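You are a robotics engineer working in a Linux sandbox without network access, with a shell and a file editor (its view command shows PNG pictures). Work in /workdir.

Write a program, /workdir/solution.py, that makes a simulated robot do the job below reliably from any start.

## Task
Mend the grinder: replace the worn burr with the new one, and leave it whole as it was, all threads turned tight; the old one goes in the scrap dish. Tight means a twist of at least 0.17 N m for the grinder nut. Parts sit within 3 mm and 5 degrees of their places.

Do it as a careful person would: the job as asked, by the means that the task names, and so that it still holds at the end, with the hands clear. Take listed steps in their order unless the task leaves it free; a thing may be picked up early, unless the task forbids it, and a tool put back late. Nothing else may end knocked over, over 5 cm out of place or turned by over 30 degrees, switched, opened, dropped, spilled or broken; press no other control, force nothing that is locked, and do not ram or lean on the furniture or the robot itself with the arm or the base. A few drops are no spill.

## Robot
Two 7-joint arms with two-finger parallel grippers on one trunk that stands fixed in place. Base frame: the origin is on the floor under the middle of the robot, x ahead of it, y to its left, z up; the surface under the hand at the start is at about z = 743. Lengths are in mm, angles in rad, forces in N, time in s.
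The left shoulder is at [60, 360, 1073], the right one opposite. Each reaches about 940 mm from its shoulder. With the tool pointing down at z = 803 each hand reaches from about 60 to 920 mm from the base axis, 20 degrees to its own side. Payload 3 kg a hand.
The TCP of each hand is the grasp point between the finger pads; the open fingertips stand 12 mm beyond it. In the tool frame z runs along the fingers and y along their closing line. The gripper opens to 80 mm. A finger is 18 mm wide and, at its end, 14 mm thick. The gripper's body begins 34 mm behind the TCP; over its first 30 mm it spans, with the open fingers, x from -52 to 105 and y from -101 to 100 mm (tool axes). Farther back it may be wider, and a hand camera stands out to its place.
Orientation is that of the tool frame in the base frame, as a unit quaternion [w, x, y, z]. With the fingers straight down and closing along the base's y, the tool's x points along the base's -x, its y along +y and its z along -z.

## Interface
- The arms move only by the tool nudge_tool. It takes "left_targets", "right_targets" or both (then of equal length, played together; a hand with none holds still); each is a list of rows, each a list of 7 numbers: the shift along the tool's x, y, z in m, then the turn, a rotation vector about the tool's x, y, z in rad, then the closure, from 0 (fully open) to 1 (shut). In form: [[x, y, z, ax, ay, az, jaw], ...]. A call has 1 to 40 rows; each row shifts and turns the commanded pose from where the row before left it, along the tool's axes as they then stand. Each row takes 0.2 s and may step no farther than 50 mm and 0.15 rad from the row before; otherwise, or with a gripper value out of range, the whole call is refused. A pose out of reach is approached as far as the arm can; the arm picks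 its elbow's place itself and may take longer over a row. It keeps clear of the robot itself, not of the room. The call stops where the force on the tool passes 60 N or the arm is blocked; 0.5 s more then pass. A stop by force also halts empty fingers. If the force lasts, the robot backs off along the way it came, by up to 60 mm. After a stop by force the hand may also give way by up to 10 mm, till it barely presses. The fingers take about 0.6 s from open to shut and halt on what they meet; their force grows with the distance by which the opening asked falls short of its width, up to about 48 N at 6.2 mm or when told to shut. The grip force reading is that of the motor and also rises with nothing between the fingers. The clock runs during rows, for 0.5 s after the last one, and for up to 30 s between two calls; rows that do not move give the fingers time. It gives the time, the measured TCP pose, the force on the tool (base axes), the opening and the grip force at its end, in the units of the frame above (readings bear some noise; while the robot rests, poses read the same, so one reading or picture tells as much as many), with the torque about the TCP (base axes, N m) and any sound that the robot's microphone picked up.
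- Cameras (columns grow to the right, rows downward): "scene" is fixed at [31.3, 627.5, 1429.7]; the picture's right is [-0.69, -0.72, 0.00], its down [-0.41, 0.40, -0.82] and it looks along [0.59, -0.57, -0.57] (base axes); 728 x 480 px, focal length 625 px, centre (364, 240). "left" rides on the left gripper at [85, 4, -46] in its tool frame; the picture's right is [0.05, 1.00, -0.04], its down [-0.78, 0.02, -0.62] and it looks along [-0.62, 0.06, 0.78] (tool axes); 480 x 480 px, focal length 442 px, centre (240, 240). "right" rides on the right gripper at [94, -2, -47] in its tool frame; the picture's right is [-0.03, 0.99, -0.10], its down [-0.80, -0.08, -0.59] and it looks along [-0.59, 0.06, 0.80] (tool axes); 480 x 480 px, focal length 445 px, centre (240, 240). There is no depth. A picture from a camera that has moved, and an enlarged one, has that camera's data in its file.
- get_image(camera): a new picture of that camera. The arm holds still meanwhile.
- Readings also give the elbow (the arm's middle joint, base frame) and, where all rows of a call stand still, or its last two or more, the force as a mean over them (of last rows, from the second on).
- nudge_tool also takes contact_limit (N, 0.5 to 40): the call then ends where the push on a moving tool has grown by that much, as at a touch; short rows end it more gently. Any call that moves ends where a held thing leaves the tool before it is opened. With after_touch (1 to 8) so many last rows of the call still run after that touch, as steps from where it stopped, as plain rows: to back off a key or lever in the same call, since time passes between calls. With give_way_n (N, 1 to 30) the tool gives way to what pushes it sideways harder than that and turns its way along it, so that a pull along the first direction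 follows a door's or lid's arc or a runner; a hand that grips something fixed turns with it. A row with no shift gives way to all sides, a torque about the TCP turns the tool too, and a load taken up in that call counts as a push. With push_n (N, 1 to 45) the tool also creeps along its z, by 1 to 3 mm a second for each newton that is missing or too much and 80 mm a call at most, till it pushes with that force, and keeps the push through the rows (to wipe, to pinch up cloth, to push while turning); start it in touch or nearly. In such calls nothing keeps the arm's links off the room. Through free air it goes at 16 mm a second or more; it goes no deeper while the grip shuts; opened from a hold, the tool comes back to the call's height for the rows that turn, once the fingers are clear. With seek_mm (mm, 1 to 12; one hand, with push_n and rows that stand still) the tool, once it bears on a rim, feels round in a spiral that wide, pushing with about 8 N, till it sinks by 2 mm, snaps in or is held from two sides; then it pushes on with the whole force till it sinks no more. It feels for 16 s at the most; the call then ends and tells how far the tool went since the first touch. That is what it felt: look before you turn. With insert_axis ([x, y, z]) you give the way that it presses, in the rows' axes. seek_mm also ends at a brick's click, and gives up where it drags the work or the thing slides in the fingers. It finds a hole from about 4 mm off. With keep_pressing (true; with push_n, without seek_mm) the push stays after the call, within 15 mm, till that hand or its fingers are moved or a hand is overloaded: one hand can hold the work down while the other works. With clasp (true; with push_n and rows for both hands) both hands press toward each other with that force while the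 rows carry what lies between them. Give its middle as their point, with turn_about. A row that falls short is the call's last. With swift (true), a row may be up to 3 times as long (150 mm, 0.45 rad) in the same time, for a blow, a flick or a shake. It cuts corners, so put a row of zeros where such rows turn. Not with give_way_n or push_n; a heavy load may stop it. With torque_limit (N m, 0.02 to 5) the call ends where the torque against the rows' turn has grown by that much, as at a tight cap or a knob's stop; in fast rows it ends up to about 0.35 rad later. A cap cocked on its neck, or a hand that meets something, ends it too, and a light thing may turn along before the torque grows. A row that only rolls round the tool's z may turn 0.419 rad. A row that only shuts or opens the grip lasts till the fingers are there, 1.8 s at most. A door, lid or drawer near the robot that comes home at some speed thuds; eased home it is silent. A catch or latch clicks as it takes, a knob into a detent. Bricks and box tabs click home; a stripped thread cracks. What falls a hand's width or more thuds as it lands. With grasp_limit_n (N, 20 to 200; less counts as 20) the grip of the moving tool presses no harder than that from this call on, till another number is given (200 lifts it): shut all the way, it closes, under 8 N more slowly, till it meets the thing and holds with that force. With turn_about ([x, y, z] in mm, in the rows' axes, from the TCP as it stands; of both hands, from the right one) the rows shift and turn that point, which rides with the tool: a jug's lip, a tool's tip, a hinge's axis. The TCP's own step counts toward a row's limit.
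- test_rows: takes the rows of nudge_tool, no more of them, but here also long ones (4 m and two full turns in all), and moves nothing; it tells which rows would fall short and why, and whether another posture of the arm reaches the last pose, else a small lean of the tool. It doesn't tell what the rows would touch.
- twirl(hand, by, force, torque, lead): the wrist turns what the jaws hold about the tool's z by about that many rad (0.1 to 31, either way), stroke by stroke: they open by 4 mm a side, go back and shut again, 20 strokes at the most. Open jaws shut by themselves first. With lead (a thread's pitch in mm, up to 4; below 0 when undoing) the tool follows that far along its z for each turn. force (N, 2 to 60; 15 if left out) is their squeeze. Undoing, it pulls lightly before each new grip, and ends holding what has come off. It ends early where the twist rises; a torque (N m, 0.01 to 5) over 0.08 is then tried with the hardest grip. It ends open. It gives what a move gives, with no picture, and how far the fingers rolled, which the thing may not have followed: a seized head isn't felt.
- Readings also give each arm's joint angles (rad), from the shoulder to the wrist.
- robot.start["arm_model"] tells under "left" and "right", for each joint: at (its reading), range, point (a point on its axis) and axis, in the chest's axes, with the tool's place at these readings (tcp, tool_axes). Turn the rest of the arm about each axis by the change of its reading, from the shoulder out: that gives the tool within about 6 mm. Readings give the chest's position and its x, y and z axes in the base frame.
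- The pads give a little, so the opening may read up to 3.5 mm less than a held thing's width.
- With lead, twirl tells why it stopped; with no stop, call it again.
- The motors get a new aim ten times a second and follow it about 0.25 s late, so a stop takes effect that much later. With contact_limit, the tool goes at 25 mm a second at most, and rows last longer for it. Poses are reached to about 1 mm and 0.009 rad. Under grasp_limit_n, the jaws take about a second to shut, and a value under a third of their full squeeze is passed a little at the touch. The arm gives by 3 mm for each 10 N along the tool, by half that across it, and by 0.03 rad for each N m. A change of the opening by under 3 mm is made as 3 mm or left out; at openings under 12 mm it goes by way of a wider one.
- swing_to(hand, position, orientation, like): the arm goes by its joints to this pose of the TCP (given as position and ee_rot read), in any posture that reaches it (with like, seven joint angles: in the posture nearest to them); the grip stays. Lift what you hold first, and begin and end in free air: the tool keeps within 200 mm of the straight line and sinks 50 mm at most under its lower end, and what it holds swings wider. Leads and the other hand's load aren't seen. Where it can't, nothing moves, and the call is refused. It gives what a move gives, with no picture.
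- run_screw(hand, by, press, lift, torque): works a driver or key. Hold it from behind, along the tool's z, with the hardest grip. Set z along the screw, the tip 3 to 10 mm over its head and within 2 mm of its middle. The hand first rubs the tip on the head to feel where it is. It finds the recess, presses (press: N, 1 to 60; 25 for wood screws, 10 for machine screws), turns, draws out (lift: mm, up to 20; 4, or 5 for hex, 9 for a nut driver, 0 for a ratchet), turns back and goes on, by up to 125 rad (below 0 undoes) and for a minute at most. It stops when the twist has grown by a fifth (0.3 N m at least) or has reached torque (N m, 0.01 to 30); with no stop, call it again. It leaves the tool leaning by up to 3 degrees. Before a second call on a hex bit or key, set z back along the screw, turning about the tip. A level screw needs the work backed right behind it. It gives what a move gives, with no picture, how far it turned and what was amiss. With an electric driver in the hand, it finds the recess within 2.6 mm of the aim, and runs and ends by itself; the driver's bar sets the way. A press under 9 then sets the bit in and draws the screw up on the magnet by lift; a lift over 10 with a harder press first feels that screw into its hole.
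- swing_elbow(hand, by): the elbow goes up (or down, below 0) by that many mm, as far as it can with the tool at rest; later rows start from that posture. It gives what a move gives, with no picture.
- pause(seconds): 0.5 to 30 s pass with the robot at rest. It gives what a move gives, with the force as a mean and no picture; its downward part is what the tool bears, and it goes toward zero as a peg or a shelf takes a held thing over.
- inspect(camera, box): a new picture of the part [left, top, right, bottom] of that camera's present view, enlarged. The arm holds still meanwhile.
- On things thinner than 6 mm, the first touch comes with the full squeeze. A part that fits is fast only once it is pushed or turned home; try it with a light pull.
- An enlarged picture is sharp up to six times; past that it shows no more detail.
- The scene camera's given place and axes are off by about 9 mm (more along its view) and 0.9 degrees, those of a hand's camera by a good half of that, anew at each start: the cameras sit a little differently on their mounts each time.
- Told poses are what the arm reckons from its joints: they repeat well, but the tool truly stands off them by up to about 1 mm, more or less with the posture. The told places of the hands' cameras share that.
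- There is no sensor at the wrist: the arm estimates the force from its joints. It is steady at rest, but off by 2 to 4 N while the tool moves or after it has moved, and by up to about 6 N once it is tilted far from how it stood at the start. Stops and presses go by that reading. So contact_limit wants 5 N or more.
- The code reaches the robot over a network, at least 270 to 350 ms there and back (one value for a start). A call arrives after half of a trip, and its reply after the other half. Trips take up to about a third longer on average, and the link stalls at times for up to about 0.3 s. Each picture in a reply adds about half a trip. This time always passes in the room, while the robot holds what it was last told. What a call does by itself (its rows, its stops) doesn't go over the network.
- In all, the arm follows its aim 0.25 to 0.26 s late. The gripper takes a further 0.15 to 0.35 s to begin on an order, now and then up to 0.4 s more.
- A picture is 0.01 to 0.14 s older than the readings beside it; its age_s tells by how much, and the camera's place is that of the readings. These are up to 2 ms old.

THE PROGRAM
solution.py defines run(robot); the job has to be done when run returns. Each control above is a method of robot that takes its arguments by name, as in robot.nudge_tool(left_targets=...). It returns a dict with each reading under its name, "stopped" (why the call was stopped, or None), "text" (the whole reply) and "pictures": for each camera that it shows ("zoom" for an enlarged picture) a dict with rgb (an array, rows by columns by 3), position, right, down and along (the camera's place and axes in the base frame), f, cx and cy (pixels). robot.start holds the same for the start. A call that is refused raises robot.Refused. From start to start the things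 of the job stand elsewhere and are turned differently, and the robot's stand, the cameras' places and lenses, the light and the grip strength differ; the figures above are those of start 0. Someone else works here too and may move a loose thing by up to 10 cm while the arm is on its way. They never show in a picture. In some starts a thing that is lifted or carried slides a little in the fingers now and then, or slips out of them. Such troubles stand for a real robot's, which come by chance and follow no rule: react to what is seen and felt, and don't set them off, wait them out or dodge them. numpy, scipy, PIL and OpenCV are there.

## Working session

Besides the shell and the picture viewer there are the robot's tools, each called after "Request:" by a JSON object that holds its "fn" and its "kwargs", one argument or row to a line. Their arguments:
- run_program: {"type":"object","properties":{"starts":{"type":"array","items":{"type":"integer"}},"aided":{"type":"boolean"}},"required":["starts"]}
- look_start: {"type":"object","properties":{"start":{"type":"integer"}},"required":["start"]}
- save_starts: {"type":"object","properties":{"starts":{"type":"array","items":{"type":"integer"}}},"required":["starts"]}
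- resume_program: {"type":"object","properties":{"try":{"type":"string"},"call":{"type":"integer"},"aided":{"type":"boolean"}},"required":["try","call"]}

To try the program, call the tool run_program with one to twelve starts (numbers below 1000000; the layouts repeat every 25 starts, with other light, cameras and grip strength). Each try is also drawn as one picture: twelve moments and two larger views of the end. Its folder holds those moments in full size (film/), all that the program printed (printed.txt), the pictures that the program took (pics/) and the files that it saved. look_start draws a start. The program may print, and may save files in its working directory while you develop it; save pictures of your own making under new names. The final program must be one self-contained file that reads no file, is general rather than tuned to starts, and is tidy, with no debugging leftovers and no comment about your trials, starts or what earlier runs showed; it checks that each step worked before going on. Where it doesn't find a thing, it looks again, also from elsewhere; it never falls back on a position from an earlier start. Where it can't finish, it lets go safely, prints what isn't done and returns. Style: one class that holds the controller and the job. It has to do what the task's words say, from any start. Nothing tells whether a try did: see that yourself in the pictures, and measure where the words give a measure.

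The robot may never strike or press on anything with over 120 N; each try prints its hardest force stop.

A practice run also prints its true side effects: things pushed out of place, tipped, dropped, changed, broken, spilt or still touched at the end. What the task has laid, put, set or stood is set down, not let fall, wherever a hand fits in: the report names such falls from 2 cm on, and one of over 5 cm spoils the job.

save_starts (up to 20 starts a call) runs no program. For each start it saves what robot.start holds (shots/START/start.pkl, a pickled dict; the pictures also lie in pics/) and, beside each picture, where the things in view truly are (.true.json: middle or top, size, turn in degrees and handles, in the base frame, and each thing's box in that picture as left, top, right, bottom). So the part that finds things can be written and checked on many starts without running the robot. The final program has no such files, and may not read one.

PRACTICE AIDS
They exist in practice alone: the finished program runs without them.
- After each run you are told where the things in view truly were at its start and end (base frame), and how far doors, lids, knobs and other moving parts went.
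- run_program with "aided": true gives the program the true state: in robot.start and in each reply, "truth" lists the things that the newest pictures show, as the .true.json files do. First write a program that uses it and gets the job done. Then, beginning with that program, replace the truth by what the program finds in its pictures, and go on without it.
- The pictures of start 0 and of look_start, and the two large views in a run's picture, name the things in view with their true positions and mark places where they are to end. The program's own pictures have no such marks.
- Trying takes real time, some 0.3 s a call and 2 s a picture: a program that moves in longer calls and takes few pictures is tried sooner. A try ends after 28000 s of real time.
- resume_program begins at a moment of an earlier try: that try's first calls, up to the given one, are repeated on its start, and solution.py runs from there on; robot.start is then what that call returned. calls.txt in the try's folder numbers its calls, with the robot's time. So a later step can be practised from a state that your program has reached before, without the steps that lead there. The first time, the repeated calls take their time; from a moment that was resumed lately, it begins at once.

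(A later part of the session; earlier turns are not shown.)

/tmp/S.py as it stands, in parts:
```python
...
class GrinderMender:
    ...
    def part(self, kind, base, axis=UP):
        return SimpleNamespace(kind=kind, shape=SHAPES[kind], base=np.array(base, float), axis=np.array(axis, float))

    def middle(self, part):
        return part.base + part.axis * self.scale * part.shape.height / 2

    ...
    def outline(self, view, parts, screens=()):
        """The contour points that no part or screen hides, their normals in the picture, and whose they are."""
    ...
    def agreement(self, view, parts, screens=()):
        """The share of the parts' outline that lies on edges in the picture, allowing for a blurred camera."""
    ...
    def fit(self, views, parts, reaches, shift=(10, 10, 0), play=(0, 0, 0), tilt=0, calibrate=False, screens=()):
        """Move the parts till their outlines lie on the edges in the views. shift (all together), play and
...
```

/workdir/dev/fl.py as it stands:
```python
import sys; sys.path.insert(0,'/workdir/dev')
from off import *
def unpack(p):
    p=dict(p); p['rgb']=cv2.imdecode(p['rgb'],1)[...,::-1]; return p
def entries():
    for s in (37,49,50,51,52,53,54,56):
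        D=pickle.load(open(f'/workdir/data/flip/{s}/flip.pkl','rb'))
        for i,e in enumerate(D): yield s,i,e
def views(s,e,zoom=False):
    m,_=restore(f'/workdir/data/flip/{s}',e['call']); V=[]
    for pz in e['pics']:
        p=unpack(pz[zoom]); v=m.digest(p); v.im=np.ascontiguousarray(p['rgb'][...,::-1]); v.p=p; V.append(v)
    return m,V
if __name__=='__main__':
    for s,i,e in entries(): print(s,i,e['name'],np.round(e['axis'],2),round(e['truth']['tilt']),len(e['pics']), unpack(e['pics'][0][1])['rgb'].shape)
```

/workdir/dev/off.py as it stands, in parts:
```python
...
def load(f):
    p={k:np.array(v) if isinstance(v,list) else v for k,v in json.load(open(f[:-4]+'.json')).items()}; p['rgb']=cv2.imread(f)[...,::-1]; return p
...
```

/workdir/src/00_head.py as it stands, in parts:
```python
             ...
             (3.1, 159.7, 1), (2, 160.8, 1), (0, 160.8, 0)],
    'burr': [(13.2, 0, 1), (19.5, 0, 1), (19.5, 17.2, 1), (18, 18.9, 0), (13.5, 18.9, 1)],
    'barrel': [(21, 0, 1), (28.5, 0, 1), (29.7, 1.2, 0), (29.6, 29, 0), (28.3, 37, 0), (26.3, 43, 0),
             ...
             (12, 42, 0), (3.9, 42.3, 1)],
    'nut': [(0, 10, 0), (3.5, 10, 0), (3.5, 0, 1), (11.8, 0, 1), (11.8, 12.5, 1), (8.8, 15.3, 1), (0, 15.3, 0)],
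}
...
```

View /tmp/m.png

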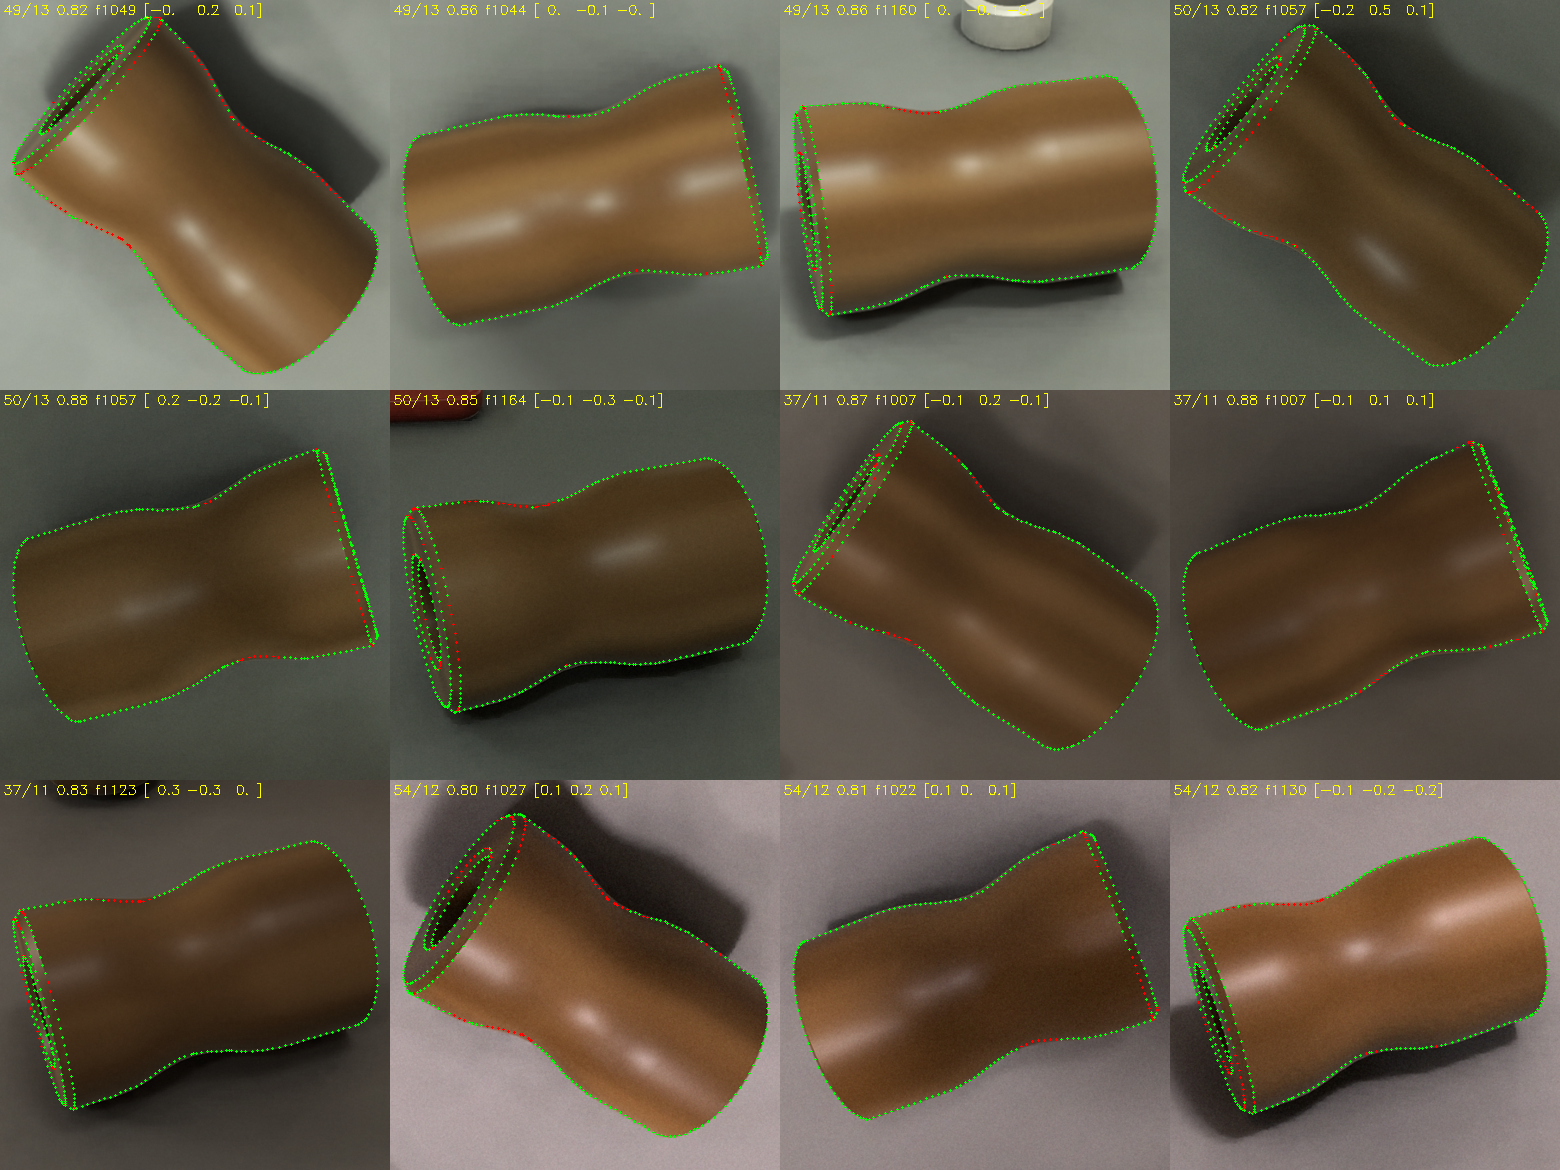

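```bash
cd /workdir && cp -r src data/src_v3 && python - <<'E'
import re
p='/workdir/src/00_head.py'; s=open(p).read()
a=s.index("    'burr': [(13.2"); b=s.index("    'nut': [(0, 10")
s=s[:a]+"""    'burr': [(13.7, 0, 1), (17.8, 0, 0), (19.5, 1.6, 1), (19.5, 17.2, 1), (17.8, 18.8, 0), (13.7, 18.8, 1)],
    'barrel': [(21, 0, 1), (28.4, 0, 1), (29.8, 1.3, 0), (29.8, 28, 0), (29.4, 32, 0), (28.3, 37, 0),
               (25.1, 50, 0), (24.6, 56, 0), (24.8, 59, 0), (28.9, 73, 0), (29.6, 78, 0), (29.8, 83, 0),
               (29.9, 93.1, 1), (27.9, 95.3, 1), (17, 95.3, 1), (15.3, 93.7, 1), (15.3, 20, 0), (21, 20, 0)],
    'head': [(7.3, 0, 1), (13.4, 0, 1), (14.9, 1.5, 0), (14.9, 7, 0), (26.1, 7, 1), (28.8, 11.8, 0),
             (28.8, 27.5, 0), (27.8, 31.4, 0), (26.7, 34.5, 0), (21.5, 39.7, 0), (17, 41.2, 0), (12, 42.2, 0),
             (3.9, 42.3, 1), (3.9, 7, 0)],
"""+s[b:]
s=s.replace("(3.5, 10, 0), (3.5, 0, 1)","(3.9, 10, 0), (3.9, 0, 1)")
open(p,'w').write(s)
E
cat > dev/ends.py <<'E'
import sys; sys.path.insert(0,'/workdir/dev')
from fl import *
from copy import copy
from multiprocessing import Pool
cv2.setNumThreads(1)
E=[(s,i,e) for s,i,e in entries() if 'burr' not in e['name'] and s!=53]
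def one(k):
    s,i,e=E[k]; kind=e['name']
    m,V=views(s,e,True); _,N=views(s,e,False); V,N=V[:2],N[:2]
    p0=m.part(kind,e['base'],e['axis']); out=[]
    for p in (m.part(kind,p0.base,p0.axis),m.part(kind,2*m.middle(p0)-p0.base,-p0.axis)):
        n=[copy(x) for x in N]; v=[copy(x) for x in V]
        m.fit(n,[p],[12,9,6,4,3,2,2],shift=(10,10,5),tilt=.2); a0=np.mean([m.agreement(x,[p]) for x in n])
        for a,b in zip(v,n): a.error=b.error
        m.fit(v,[p],[12,9,6,4,4],shift=(10,10,5),tilt=.2); a1=np.mean([m.agreement(x,[p]) for x in v])
        c=sum((m.agreement(x,[p])-0.3)*len(m.outline(x,[p])[0]) for x in v)
        out.append((a0,a1,c))
    o=np.array(out)
    return kind,e['truth']['tilt'],f"{s}/{i} normal {o[0,0]:.2f} {o[0,0]-o[1,0]:+.2f} zoom {o[0,1]:.2f} {o[0,1]-o[1,1]:+.2f} count {o[0,2]:.0f} {o[1,2]/o[0,2]:.2f}"
with Pool(8) as P:
    for r in sorted(P.map(one,range(len(E)))): print(*r)
E
nproc; OMP_NUM_THREADS=1 python dev/ends.py
```

```text
2
barrel 0 37/10 normal 0.75 +0.27 zoom 0.92 +0.39 count 440 0.31
barrel 0 49/12 normal 0.75 +0.23 zoom 0.97 +0.40 count 475 0.34
barrel 0 50/12 normal 0.72 +0.25 zoom 0.88 +0.34 count 418 0.35
barrel 0 51/9 normal 0.71 +0.25 zoom 0.91 +0.37 count 435 0.34
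barrel 0 54/11 normal 0.76 +0.27 zoom 0.89 +0.36 count 421 0.33
barrel 0 56/8 normal 0.75 +0.24 zoom 0.96 +0.39 count 473 0.35
barrel 90 37/11 normal 0.73 +0.20 zoom 0.89 +0.27 count 364 0.54
barrel 90 37/12 normal 0.74 +0.24 zoom 0.89 +0.27 count 362 0.52
barrel 90 37/13 normal 0.73 +0.21 zoom 0.90 +0.26 count 367 0.55
barrel 90 49/13 normal 0.76 +0.23 zoom 0.94 +0.31 count 343 0.49
barrel 90 49/14 normal 0.74 +0.21 zoom 0.94 +0.32 count 342 0.46
barrel 90 50/13 normal 0.77 +0.28 zoom 0.87 +0.24 count 355 0.56
barrel 90 50/14 normal 0.76 +0.28 zoom 0.86 +0.27 count 301 0.48
barrel 90 50/15 normal 0.75 +0.24 zoom 0.86 +0.29 count 306 0.45
barrel 90 51/10 normal 0.75 +0.22 zoom 0.86 +0.27 count 302 0.48
barrel 90 51/11 normal 0.75 +0.22 zoom 0.87 +0.28 count 305 0.47
barrel 90 51/12 normal 0.75 +0.22 zoom 0.88 +0.30 count 310 0.45
barrel 90 54/12 normal 0.79 +0.27 zoom 0.86 +0.32 count 303 0.40
barrel 90 54/13 normal 0.77 +0.27 zoom 0.85 +0.30 count 300 0.42
barrel 90 54/14 normal 0.76 +0.25 zoom 0.88 +0.32 count 313 0.43
barrel 90 56/10 normal 0.73 +0.21 zoom 0.92 +0.32 count 331 0.45
barrel 90 56/11 normal 0.77 +0.23 zoom 0.92 +0.33 count 333 0.43
barrel 90 56/9 normal 0.74 +0.19 zoom 0.91 +0.33 count 331 0.43
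head 0 37/7 normal 0.91 +0.45 zoom 0.95 +0.54 count 138 0.37
head 0 49/9 normal 0.85 +0.32 zoom 1.02 +0.57 count 155 0.46
head 0 50/9 normal 0.91 +0.41 zoom 0.95 +0.51 count 139 0.49
head 0 51/6 normal 0.92 +0.40 zoom 0.95 +0.52 count 139 0.47
head 0 54/7 normal 0.87 +0.36 zoom 0.94 +0.49 count 136 0.52
head 0 56/5 normal 0.84 +0.45 zoom 1.00 +0.54 count 147 0.51
head 90 37/8 normal 0.79 +0.27 zoom 0.90 +0.39 count 197 0.29
head 90 49/10 normal 0.86 +0.23 zoom 0.97 +0.35 count 210 0.36
head 90 50/10 normal 0.89 +0.39 zoom 0.92 +0.43 count 145 0.40
head 90 51/7 normal 0.87 +0.40 zoom 0.93 +0.47 count 165 0.33
head 90 54/10 normal 0.81 +0.35 zoom 0.91 +0.46 count 156 0.35
head 90 54/8 normal 0.86 +0.40 zoom 0.91 +0.45 count 145 0.35
head 90 54/9 normal 0.84 +0.40 zoom 0.91 +0.47 count 156 0.34
head 90 56/6 normal 0.70 +0.26 zoom 0.94 +0.40 count 189 0.41
head 178 50/11 normal 0.80 +0.05 zoom 0.88 +0.09 count 271 0.39
head 178 51/8 normal 0.81 +0.02 zoom 0.88 +0.06 count 275 0.40
head 179 56/7 normal 0.74 +0.05 zoom 0.93 +0.09 count 297 0.39
head 180 37/9 normal 0.80 +0.02 zoom 0.88 +0.12 count 275 0.35
head 180 49/11 normal 0.81 -0.01 zoom 0.92 +0.11 count 291 0.38
nut 0 37/3 normal 0.68 +0.15 zoom 0.89 +0.14 count 93 0.64
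nut 0 49/5 normal 0.82 +0.16 zoom 0.97 +0.15 count 107 0.65
nut 0 50/5 normal 0.72 +0.15 zoom 0.88 +0.14 count 92 0.63
nut 0 51/4 normal 0.76 +0.17 zoom 0.89 +0.15 count 94 0.63
nut 0 52/5 normal 0.77 +0.12 zoom 0.94 +0.15 count 103 0.65
nut 0 54/5 normal 0.72 +0.13 zoom 0.92 +0.12 count 99 0.68
nut 0 56/1 normal 0.77 +0.18 zoom 0.94 +0.16 count 103 0.64
nut 83 51/5 normal 0.77 +0.23 zoom 0.93 +0.26 count 85 0.69
nut 88 37/4 normal 0.58 +0.14 zoom 0.76 +0.24 count 72 0.48
nut 88 37/5 normal 0.62 +0.22 zoom 0.84 +0.32 count 85 0.39
nut 88 37/6 normal 0.60 +0.16 zoom 0.84 +0.28 count 86 0.47
nut 88 49/6 normal 0.63 +0.30 zoom 0.86 +0.54 count 88 0.01
nut 88 49/7 normal 0.67 +0.14 zoom 0.88 +0.22 count 91 0.62
nut 88 49/8 normal 0.69 +0.13 zoom 0.88 +0.15 count 91 0.73
nut 88 50/6 normal 0.69 +0.18 zoom 0.83 +0.24 count 84 0.53
nut 88 50/7 normal 0.70 +0.21 zoom 0.81 +0.21 count 81 0.59
nut 88 50/8 normal 0.73 +0.21 zoom 0.81 +0.18 count 81 0.63
nut 88 52/7 normal 0.61 -0.16 zoom 0.66 -0.21 count 57 1.56
nut 88 56/2 normal 0.64 +0.18 zoom 0.87 +0.24 count 91 0.56
nut 88 56/3 normal 0.59 +0.30 zoom 0.90 +0.53 count 96 0.11
nut 88 56/4 normal 0.61 +0.30 zoom 0.91 +0.51 count 97 0.14
nut 90 52/6 normal 0.68 +0.08 zoom 0.82 +0.14 count 80 0.71
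nut 180 54/6 normal 0.62 +0.18 zoom 0.84 +0.21 count 74 0.73
```

```bash
cd /workdir && sed -i 's/        out.append((a0,a1,c))/        out.append((a0,a1,c,sum((m.agreement(x,[p])-0.3)*len(m.outline(x,[p])[0]) for x in n)))/; s/{o\[1,2\]\/o\[0,2\]:.2f}"/{o[1,2]\/o[0,2]:.2f} ncount {o[1,3]\/o[0,3]:.2f}"/; s/Pool(8)/Pool(2)/' dev/ends.py && OMP_NUM_THREADS=1 python dev/ends.py | grep -v barrel | awk '{print $1,$2,$3,$(NF-2),$NF}' | paste - - -; grep -n "confirm" data/r030/3[78]/log.txt data/r029/*/log.txt | cut -c1-170 | grep -v "new burr"
```

```text
head 0 37/7 0.37 0.49	head 0 49/9 0.46 0.80	head 0 50/9 0.49 0.72
head 0 51/6 0.47 0.77	head 0 54/7 0.52 0.70	head 0 56/5 0.51 0.51
head 90 37/8 0.29 0.29	head 90 49/10 0.36 0.45	head 90 50/10 0.40 0.38
head 90 51/7 0.33 0.32	head 90 54/10 0.35 0.46	head 90 54/8 0.35 0.33
head 90 54/9 0.34 0.37	head 90 56/6 0.41 0.37	head 178 50/11 0.39 0.43
head 178 51/8 0.40 0.41	head 179 56/7 0.39 0.35	head 180 37/9 0.35 0.42
head 180 49/11 0.38 0.45	nut 0 37/3 0.64 0.48	nut 0 49/5 0.65 0.55
nut 0 50/5 0.63 0.45	nut 0 51/4 0.63 0.56	nut 0 52/5 0.65 0.59
nut 0 54/5 0.68 0.57	nut 0 56/1 0.64 0.49	nut 83 51/5 0.69 0.62
nut 88 37/4 0.48 0.38	nut 88 37/5 0.39 0.41	nut 88 37/6 0.47 0.47
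nut 88 49/6 0.01 0.06	nut 88 49/7 0.62 0.57	nut 88 49/8 0.73 0.70
nut 88 50/6 0.53 0.47	nut 88 50/7 0.59 0.45	nut 88 50/8 0.63 0.44
nut 88 52/7 1.56 1.68	nut 88 56/2 0.56 0.42	nut 88 56/3 0.11 0.04
nut 88 56/4 0.14 0.08	nut 90 52/6 0.71 0.68	nut 180 54/6 0.73 0.57
data/r030/37/log.txt:286:#237 513s    confirm head -> head [ 620.6 -143.8  758.9] tilt 1 err [-0.4  0.2 -0.1] truetilt 180
data/r030/38/log.txt:333:#259 545s    confirm head -> head [ 492.2 -433.4  768.3] tilt 2 err [ 0.2  0.6 -0.7] truetilt 0
data/r030/38/log.txt:360:#282 585s    confirm head -> head [ 453.6 -285.1  768.7] tilt 2 err [-0.4 -0.1 -0.3] truetilt 180
data/r030/38/log.txt:386:#305 619s    confirm head -> head [ 376.2 -242.5  768.6] tilt 2 err [-11.8   6.5  -0.4] truetilt 180
data/r030/38/log.txt:1249:#878 1823s    confirm nut -> nut [ 509.7 -310.2  754.5] tilt 179 err [-0.3 -0.2 -1.5] truetilt 180
data/r030/38/log.txt:1275:#901 1861s    confirm nut -> nut [ 484.0 -372.6  755.7] tilt 1 err [ 0.0 -0.6 -0.3] truetilt 0
data/r029/0/log.txt:98:#113 266s    confirm nut -> nut [472.2 -16.3 750.7] tilt 0 err [0.2 0.7 0.7] truetilt 0
data/r029/0/log.txt:245:#217 453s    confirm barrel -> barrel [ 502.7 -267.8  789.2] tilt 0 err [0.7 1.2 0.2] truetilt 0
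data/r029/1/log.txt:118:#124 272s    confirm head -> head [ 538.4 -206.1  763.1] tilt 1 err [ 0.4 -0.1 -0.9] truetilt 0
data/r029/10/log.txt:311:#257 531s    confirm nut -> nut [601.2 -28.8 754.8] tilt 2 err [0.2 0.2 0.8] truetilt 0
data/r029/2/log.txt:150:#145 355s    confirm barrel -> barrel [ 544.4 -602.8  767.1] tilt 90 err [-0.6 -0.8  0.1] truetilt 90
data/r029/4/log.txt:178:#166 375s    confirm worn burr -> worn burr [639.2 -63.7 759.6] tilt 2 err [0.2 0.3 0.6] truetilt 180
data/r029/7/log.txt:118:#123 272s    confirm head -> head [ 461.8 -190.2  768.4] tilt 1 err [ 0.8  0.8 -0.6] truetilt 0
data/r029/7/log.txt:285:#227 461s    confirm barrel -> barrel [ 465.1 -125.4  777.1] tilt 91 err [0.1 0.6 1.1] truetilt 90
data/r029/8/log.txt:94:#108 255s    confirm nut -> nut [ 516.0 -179.0  755.1] tilt 177 err [ 0.0  0.0 -0.9] truetilt 180
data/r029/8/log.txt:272:#232 486s    confirm head -> head [ 524.5 -230.6  768.3] tilt 1 err [-0.5  0.4 -0.7] truetilt 0
```

```bash
cd /workdir && grep -n "!!\|RES " data/flip/*/log.txt | cut -c1-190 | sed 's/data.flip.//' | head -70
```

```text
37/log.txt:202:#204 456s RES new burr -1 new burr [ 486.2 -486.4  746.7] tilt 180 err [-3.8  2.6 -9.3] truetilt 162
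37/log.txt:215:#214 476s   !! set_down LookupError('the right arm fell short') 
37/log.txt:216:#214 476s RES new burr FAILED LookupError('the right arm fell short')
37/log.txt:312:#315 636s RES nut -1 nut [ 461.2 -220.5  749.0] tilt 90 err [ 0.2  0.5 -1.0] truetilt 88
37/log.txt:331:#328 660s RES nut 1 nut [ 460.5 -218.9  744.9] tilt 0 err [ 0.5  0.1 -1.1] truetilt 0
37/log.txt:388:#394 769s RES head -1 head [ 636.8 -190.8  758.4] tilt 180 err [-0.2 -0.8 -0.6] truetilt 180
37/log.txt:427:#421 822s RES head 1 head [ 640.9 -190.2  758.4] tilt 0 err [-0.1 -0.2 -0.6] truetilt 0
37/log.txt:510:#514 974s RES barrel -1 barrel [ 580.0 -370.1  767.3] tilt 90 err [-0.0 -0.1  0.3] truetilt 90
37/log.txt:529:#527 1003s RES barrel 1 barrel [ 575.9 -365.5  785.0] tilt 0 err [-0.1 -0.5 -1.0] truetilt 0
49/log.txt:204:#204 461s RES new burr -1 new burr [ 668.7 -374.6  738.7] tilt 180 err [ 0.7  0.4 -0.3] truetilt 180
49/log.txt:252:#255 549s RES new burr 1 new burr [ 670.6 -368.8  738.7] tilt 0 err [-0.4  0.2 -0.3] truetilt 0
49/log.txt:338:#350 704s RES nut -1 nut [ 702.3 -221.5  741.0] tilt 90 err [ 0.3  0.5 -1.0] truetilt 88
49/log.txt:357:#363 728s RES nut 1 nut [ 701.8 -220.3  736.9] tilt 0 err [-0.2  0.7 -1.1] truetilt 0
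49/log.txt:418:#433 851s RES head -1 head [ 518.2 -310.8  750.1] tilt 180 err [ 1.2  0.2 -0.9] truetilt 180
49/log.txt:457:#460 908s RES head 1 head [ 519.3 -310.2  750.1] tilt 0 err [ 0.3 -0.2 -0.9] truetilt 0
49/log.txt:529:#537 1037s   !! set_down LookupError('the barrel slipped out of the fingers') 
49/log.txt:530:#537 1037s RES barrel FAILED LookupError('the barrel slipped out of the fingers')
50/log.txt:200:#200 436s RES new burr -1 new burr [ 639.2 -220.5  752.4] tilt 180 err [-3.8 -0.5  0.4] truetilt 180
50/log.txt:250:#252 527s RES new burr 1 new burr [ 641.3 -221.0  752.4] tilt 0 err [0.3 1.0 0.4] truetilt 0
50/log.txt:332:#345 679s RES nut -1 nut [ 581.4 -371.1  754.7] tilt 90 err [0.4 0.9 0.7] truetilt 88
50/log.txt:351:#358 704s RES nut 1 nut [ 579.6 -370.0  750.7] tilt 0 err [0.6 1.0 0.7] truetilt 0
50/log.txt:406:#424 813s RES head -1 head [ 492.2 -219.8  763.7] tilt 180 err [ 1.2  0.2 -0.3] truetilt 178
50/log.txt:445:#451 863s RES head 1 head [ 492.0 -221.0  763.7] tilt 0 err [ 1.0 -0.0  0.7] truetilt 0
50/log.txt:530:#544 1016s RES barrel -1 barrel [637.8 -62.2 772.3] tilt 90 err [0.8 0.8 0.3] truetilt 90
50/log.txt:548:#557 1046s RES barrel 1 barrel [640.5 -70.0 789.4] tilt 0 err [-0.5  1.0  0.4] truetilt 0
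51/log.txt:265:#269 461s RES new burr -1 new burr [ 729.8 -310.9  761.8] tilt 90 err [-0.2 -0.9 -0.2] truetilt 90
51/log.txt:268:#272 464s   !! pick new burr LookupError('the new burr is not where it was') 
51/log.txt:269:#272 464s RES new burr FAILED LookupError('the new burr is not where it was')
51/log.txt:312:#326 555s RES nut -1 nut [ 635.5 -438.6  750.3] tilt 178 err [-4.5 -7.6 -7.7] truetilt 83
51/log.txt:353:#353 603s RES nut 1 nut [ 640.3 -429.6  750.7] tilt 0 err [ 0.3  0.4 -0.3] truetilt 0
51/log.txt:408:#419 710s RES head -1 head [ 550.1 -309.9  763.4] tilt 180 err [ 0.1  0.1 -0.6] truetilt 178
51/log.txt:448:#446 763s RES head 1 head [ 547.8 -314.0  763.4] tilt 0 err [-0.2 -0.0 -0.6] truetilt 0
51/log.txt:531:#539 913s RES barrel -1 barrel [ 699.9 -157.3  771.7] tilt 90 err [-0.1  1.7 -0.3] truetilt 90
51/log.txt:550:#552 943s RES barrel 1 barrel [ 700.7 -159.7  788.4] tilt 0 err [-0.3  0.3 -0.6] truetilt 0
52/log.txt:200:#200 446s RES new burr -1 new burr [ 552.3 -641.6  746.8] tilt 180 err [  3.3  -1.6 -10.2] truetilt 171
52/log.txt:249:#251 536s RES new burr 1 new burr [ 549.0 -638.3  746.8] tilt 0 err [-0.0 -0.3 -0.2] truetilt 0
52/log.txt:326:#337 676s   !! set_down LookupError('there is no room to set the nut down') 
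52/log.txt:327:#337 676s RES nut FAILED LookupError('there is no room to set the nut down')
52/log.txt:328:#337 676s   !! set_down LookupError('there is no room to set the nut down') 
52/log.txt:329:#337 676s   !! recover LookupError('there is no room to set the nut down') 
53/log.txt:134:#127 308s   !! pick barrel LookupError('the barrel has shifted') 
53/log.txt:135:#127 308s   !! lay_aside barrel LookupError('the barrel has shifted') 
53/log.txt:173:#161 374s   !! pick new burr LookupError('the new burr has shifted') 
53/log.txt:174:#161 374s RES new burr FAILED LookupError('the new burr has shifted')
53/log.txt:188:#181 409s   !! pick nut LookupError('the nut is not where it was') 
53/log.txt:189:#181 409s RES nut FAILED LookupError('the nut is not where it was')
53/log.txt:203:#201 443s   !! pick head LookupError('the head has shifted') 
53/log.txt:204:#201 443s RES head FAILED LookupError('the head has shifted')
53/log.txt:218:#221 473s   !! pick barrel LookupError('the barrel has shifted') 
53/log.txt:219:#221 473s RES barrel FAILED LookupError('the barrel has shifted')
54/log.txt:225:#226 465s RES new burr -1 new burr [ 641.0 -400.2  767.9] tilt 90 err [-0.0 -0.2 -0.1] truetilt 90
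54/log.txt:248:#251 510s RES new burr 1 new burr [ 641.6 -398.7  758.0] tilt 0 err [ 0.6  0.3 -1.0] truetilt 0
54/log.txt:289:#303 599s RES nut -1 nut [ 719.5 -537.4  756.4] tilt 177 err [-0.5 -0.4 -0.6] truetilt 180
54/log.txt:329:#330 650s RES nut 1 nut [ 727.8 -522.7  756.2] tilt 0 err [-0.2  0.3 -0.8] truetilt 0
54/log.txt:410:#423 802s RES head -1 head [ 729.9 -250.7  777.2] tilt 90 err [-0.1  0.3  0.2] truetilt 90
54/log.txt:428:#436 832s RES head 1 head [ 760.4 -189.9  769.5] tilt 0 err [ 0.4  0.1 -0.5] truetilt 0
54/log.txt:514:#533 990s RES barrel -1 barrel [ 760.4 -340.8  778.2] tilt 90 err [ 0.4  0.2 -0.8] truetilt 90
54/log.txt:532:#546 1020s RES barrel 1 barrel [ 760.1 -340.6  795.7] tilt 0 err [ 0.1  0.4 -0.3] truetilt 0
56/log.txt:172:#165 372s   !! set_down LookupError('the right arm fell short') 
56/log.txt:173:#165 372s RES new burr FAILED LookupError('the right arm fell short')
56/log.txt:264:#263 523s RES nut -1 nut [ 521.3 -369.8  754.9] tilt 90 err [ 0.3  0.2 -0.1] truetilt 88
56/log.txt:276:#273 542s   !! set_down LookupError('the right arm fell short') 
56/log.txt:277:#273 542s RES nut FAILED LookupError('the right arm fell short')
56/log.txt:356:#360 670s RES head -1 head [ 551.8 -249.7  763.8] tilt 180 err [ 0.8  0.3 -0.2] truetilt 179
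56/log.txt:395:#387 724s RES head 1 head [ 550.7 -249.7  763.9] tilt 0 err [ 0.7  0.3 -0.1] truetilt 0
56/log.txt:477:#480 874s RES barrel -1 barrel [ 641.1 -431.9  772.3] tilt 90 err [ 0.1 -0.9  0.3] truetilt 90
56/log.txt:495:#493 903s RES barrel 1 barrel [ 639.4 -429.3  789.3] tilt 0 err [ 0.4 -0.3 -0.7] truetilt 0
```

```bash
cd /workdir && sed -n 205,216p data/flip/37/log.txt | cut -c1-260; echo; sed -n 165,173p data/flip/56/log.txt | cut -c1-260; echo;  sed -n 266,277p data/flip/56/log.txt | cut -c1-260; echo; sed -n 314,327p data/flip/52/log.txt | cut -c1-200; python - <<'E'
import pickle
s=pickle.load(open('/workdir/shots/0/start.pkl','rb')); print(s['arm_model']['right']['range'])
E
```

```text
#208 461s       . close_on>go r 3 [ 464.6 -509.5   41.9] [43 38] e [ 0.4  0.1 -0.6] F [-0.5  0.7  2.0] Tz -0.04 op 51.2 J [-0.1  0.5 -0.5  2.5  1.7  1.1  0.3] 
#209 461s     spot True 0.75 new burr [ 487.8 -487.0  746.7] tilt 180 err [-2.2  2.0 -9.3] truetilt 162
#210 465s       . close_on>creep r 11 [ 488.2 -487.4   17.2] [43 38] e [ 0.4 -0.4  0.2] F [-0.6 -0.5  2.3] Tz 0.02 op 51.2 J [-0.0  0.6 -0.5  2.4  1.8  1.1  0.3] 
#211 467s     TRUE burr [488.0, -487.0, 747.0] tilt 180 yaw 70.0
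#211 467s       . close_on>grip r 1 [ 488.2 -487.2   17.1] [43 38] e [ 0.4 -0.2  0.1] F [-0.6  0.2  2.1] Tz -0.03 op 38.3 J [-0.0  0.6 -0.5  2.4  1.8  1.1  0.3] 
#211 467s    pick new burr -> True
#213 473s     TRUE burr [520.0, -519.0, 787.0] tilt 98 yaw -134.0
#213 473s       . travel>go r 21 [ 514.3 -515.9   50.5] [151 120] e [0.9 0.4 1.2] F [ 0.2  1.6 -0.6] Tz -0.11 op 38.3 J [-0.4  0.5  0.2  2.6  0.4 -0.6 -0.2] 
#214 476s     TRUE burr [520.0, -520.0, 759.0] tilt 99 yaw -136.0
#214 476s       . set_down>creep r 9 [ 513.3 -516.5   22.8] [151 120] e [0.0 0.0 0.0] F [-0.4  1.8 -1.1] Tz -0.07 op 38.3 J [-0.0  0.6 -0.2  2.6  0.0 -0.6  0.3]  right hand out of reach, approached as far as the arm can: row 9 (row 9: joint 6 at its end (1 is 
#214 476s   !! set_down LookupError('the right arm fell short') 
#214 476s RES new burr FAILED LookupError('the right arm fell short')

#161 362s       . close_on>creep r 11 [458.4   1.7  27.3] [102  27] e [ 0.4  0.2 -0.6] F [-2.6 -0.7  0.0] Tz -0.22 op 49.1 J [0.4 0.6 0.0 2.2 1.7 1.0 0.4] 
#162 363s       . close_on>grip r 1 [458.4   1.6  27.3] [102  27] e [ 0.4  0.1 -0.6] F [-2.7 -0.7  0.0] Tz -0.24 op 36.6 J [0.4 0.6 0.0 2.2 1.7 1.0 0.4] 
#162 363s    pick new burr -> True
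#164 370s     TRUE burr [494.0, -130.0, 790.0] tilt 88 yaw -92.0
#164 370s       . travel>go r 21 [ 476.8 -134.8   46.1] [198 120] e [ 0.1 -0.5 -0.2] F [ 1.0  2.2 -0.1] Tz -0.12 op 36.0 J [ 0.9  0.5 -0.4  2.7 -0.0 -0.5  0.4] 
#165 372s     TRUE burr [494.0, -129.0, 767.0] tilt 88 yaw -94.0
#165 372s       . set_down>creep r 8 [ 476.8 -134.0   23.0] [198 120] e [0.0 0.0 0.0] F [ 0.7  1.3 -0.5] Tz -0.07 op 36.0 J [ 0.9  0.6 -0.3  2.6 -0.0 -0.6  0.4]  right hand out of reach, approached as far as the arm can: row 7 (row 7: joint 6 at its end (1 is 
#165 372s   !! set_down LookupError('the right arm fell short') 
#165 372s RES new burr FAILED LookupError('the right arm fell short')

#266 527s     spot True 0.48 nut [ 521.0 -370.2  754.9] tilt 90 err [-0.0 -0.2 -0.1] truetilt 88
#267 529s       . close_on>go r 4 [ 508.3 -401.4   37.7] [69 38] e [-0.4  0.1 -0.1] F [ 1.1  1.9 -0.4] Tz 0.06 op 34.8 J [-0.0  0.5 -0.3  2.4  1.5  1.1  0.3] 
#268 529s     spot True 0.76 nut [ 520.6 -369.9  754.9] tilt 90 err [-0.4  0.1 -0.1] truetilt 88
#269 532s       . close_on>creep r 9 [ 517.9 -375.9   17.2] [69 38] e [-0.1  0.5  0.3] F [-0.2  3.0  0.8] Tz -0.17 op 34.8 J [ 0.0  0.5 -0.3  2.4  1.6  1.0  0.3] 
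#270 534s       . close_on>grip r 1 [ 518.2 -376.4   17.1] [69 38] e [0.2 0.0 0.2] F [0.1 2.5 0.7] Tz -0.13 op 21.8 J [ 0.0  0.5 -0.3  2.4  1.6  1.0  0.3] 
#270 534s    pick nut -> True
#272 540s     TRUE grinder nut [521.0, -369.0, 781.0] tilt 6 yaw -173.0
#272 540s       . travel>go r 22 [ 515.6 -368.3   45.0] [169 120] e [0.4 0.7 0.1] F [-0.3  2.3  0.9] Tz -0.22 op 21.8 J [ 0.3  0.5 -0.2  2.7  0.1 -0.6  0.2] 
#273 542s     TRUE grinder nut [521.0, -369.0, 776.0] tilt 6 yaw -173.0
#273 542s       . set_down>creep r 8 [ 516.1 -368.3   40.1] [169 120] e [0.0 0.0 0.0] F [ 0.3  2.2 -0.2] Tz -0.08 op 21.8 J [ 0.3  0.5 -0.3  2.7  0.0 -0.6  0.3]  right hand out of reach, approached as far as the arm can: row 2 (row 2: joint 6 at its end (1 is 
#273 542s   !! set_down LookupError('the right arm fell short') 
#273 542s RES nut FAILED LookupError('the right arm fell short')

#327 664s       . travel>go r 28 [ 463.0 -517.1   78.4] [53 20] e [-0.4 -0.8 -0.0] F [-0.4 -1.4 -2.0] Tz 0.12 op 35.1 J [-0.8  0.5  0.1  2.4  1.4  1.2  0.3] 
#329 664s PHOTO nut [ 547.9 -422.4  748.7] tilt 91 err [-0.1  0.6 -0.3] truetilt 88
#330 664s    spot_dishes -> []
#330 664s     spot True 0.66 nut [ 548.3 -424.5  748.7] tilt 91 err [ 0.3 -1.5 -0.3] truetilt 88
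#330 664s    find nut -> nut [ 548.3 -424.5  748.7] tilt 91 err [ 0.3 -1.5 -0.3] truetilt 88
#332 670s       . travel>go r 14 [ 548.6 -406.3   87.5] [ 89 110] e [-0.2 -0.2  0.2] F [-0.7  0.3 -0.8] Tz 0.14 op 35.1 J [ 0.4  0.3 -0.4  2.4 -0.5  0.5  2.0] 
#333 670s     spot True 0.68 nut [ 547.7 -425.6  748.7] tilt 91 err [-0.3 -2.6 -0.3] truetilt 88
#334 672s       . close_on>go r 4 [ 547.6 -420.9   48.6] [ 89 110] e [-0.2  0.4 -0.0] F [-0.4  0.8  0.9] Tz 0.26 op 35.1 J [ 0.5  0.5 -0.5  2.4 -0.4  0.4  1.9] 
#335 672s     spot True 0.75 nut [ 547.5 -425.1  748.7] tilt 91 err [-0.5 -2.1 -0.3] truetilt 88
#336 675s       . close_on>creep r 9 [ 547.8 -431.9   16.8] [ 89 110] e [ 0.5  0.4 -0.0] F [ 0.0  1.0 -1.5] Tz 0.25 op 35.1 J [ 0.5  0.6 -0.6  2.4 -0.1  0.3  1.8] 
#337 676s       . close_on>grip r 1 [ 547.8 -431.9   16.8] [ 89 110] e [ 0.5  0.4 -0.0] F [ 0.0  0.9 -1.6] Tz 0.28 op 22.1 J [ 0.5  0.6 -0.6  2.4 -0.1  0.3  1.8] 
#337 676s    pick nut -> True
#337 676s   !! set_down LookupError('there is no room to set the nut down') 
#337 676s RES nut FAILED LookupError('there is no room to set the nut down')
[[-2.86234, 2.86234], [-1.72788, 1.72788], [-2.86234, 2.86234], [0.10472, 3.03687], [-2.86234, 2.86234], [-0.57596, 3.12414], [-3.64774, 2.07694]]
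```

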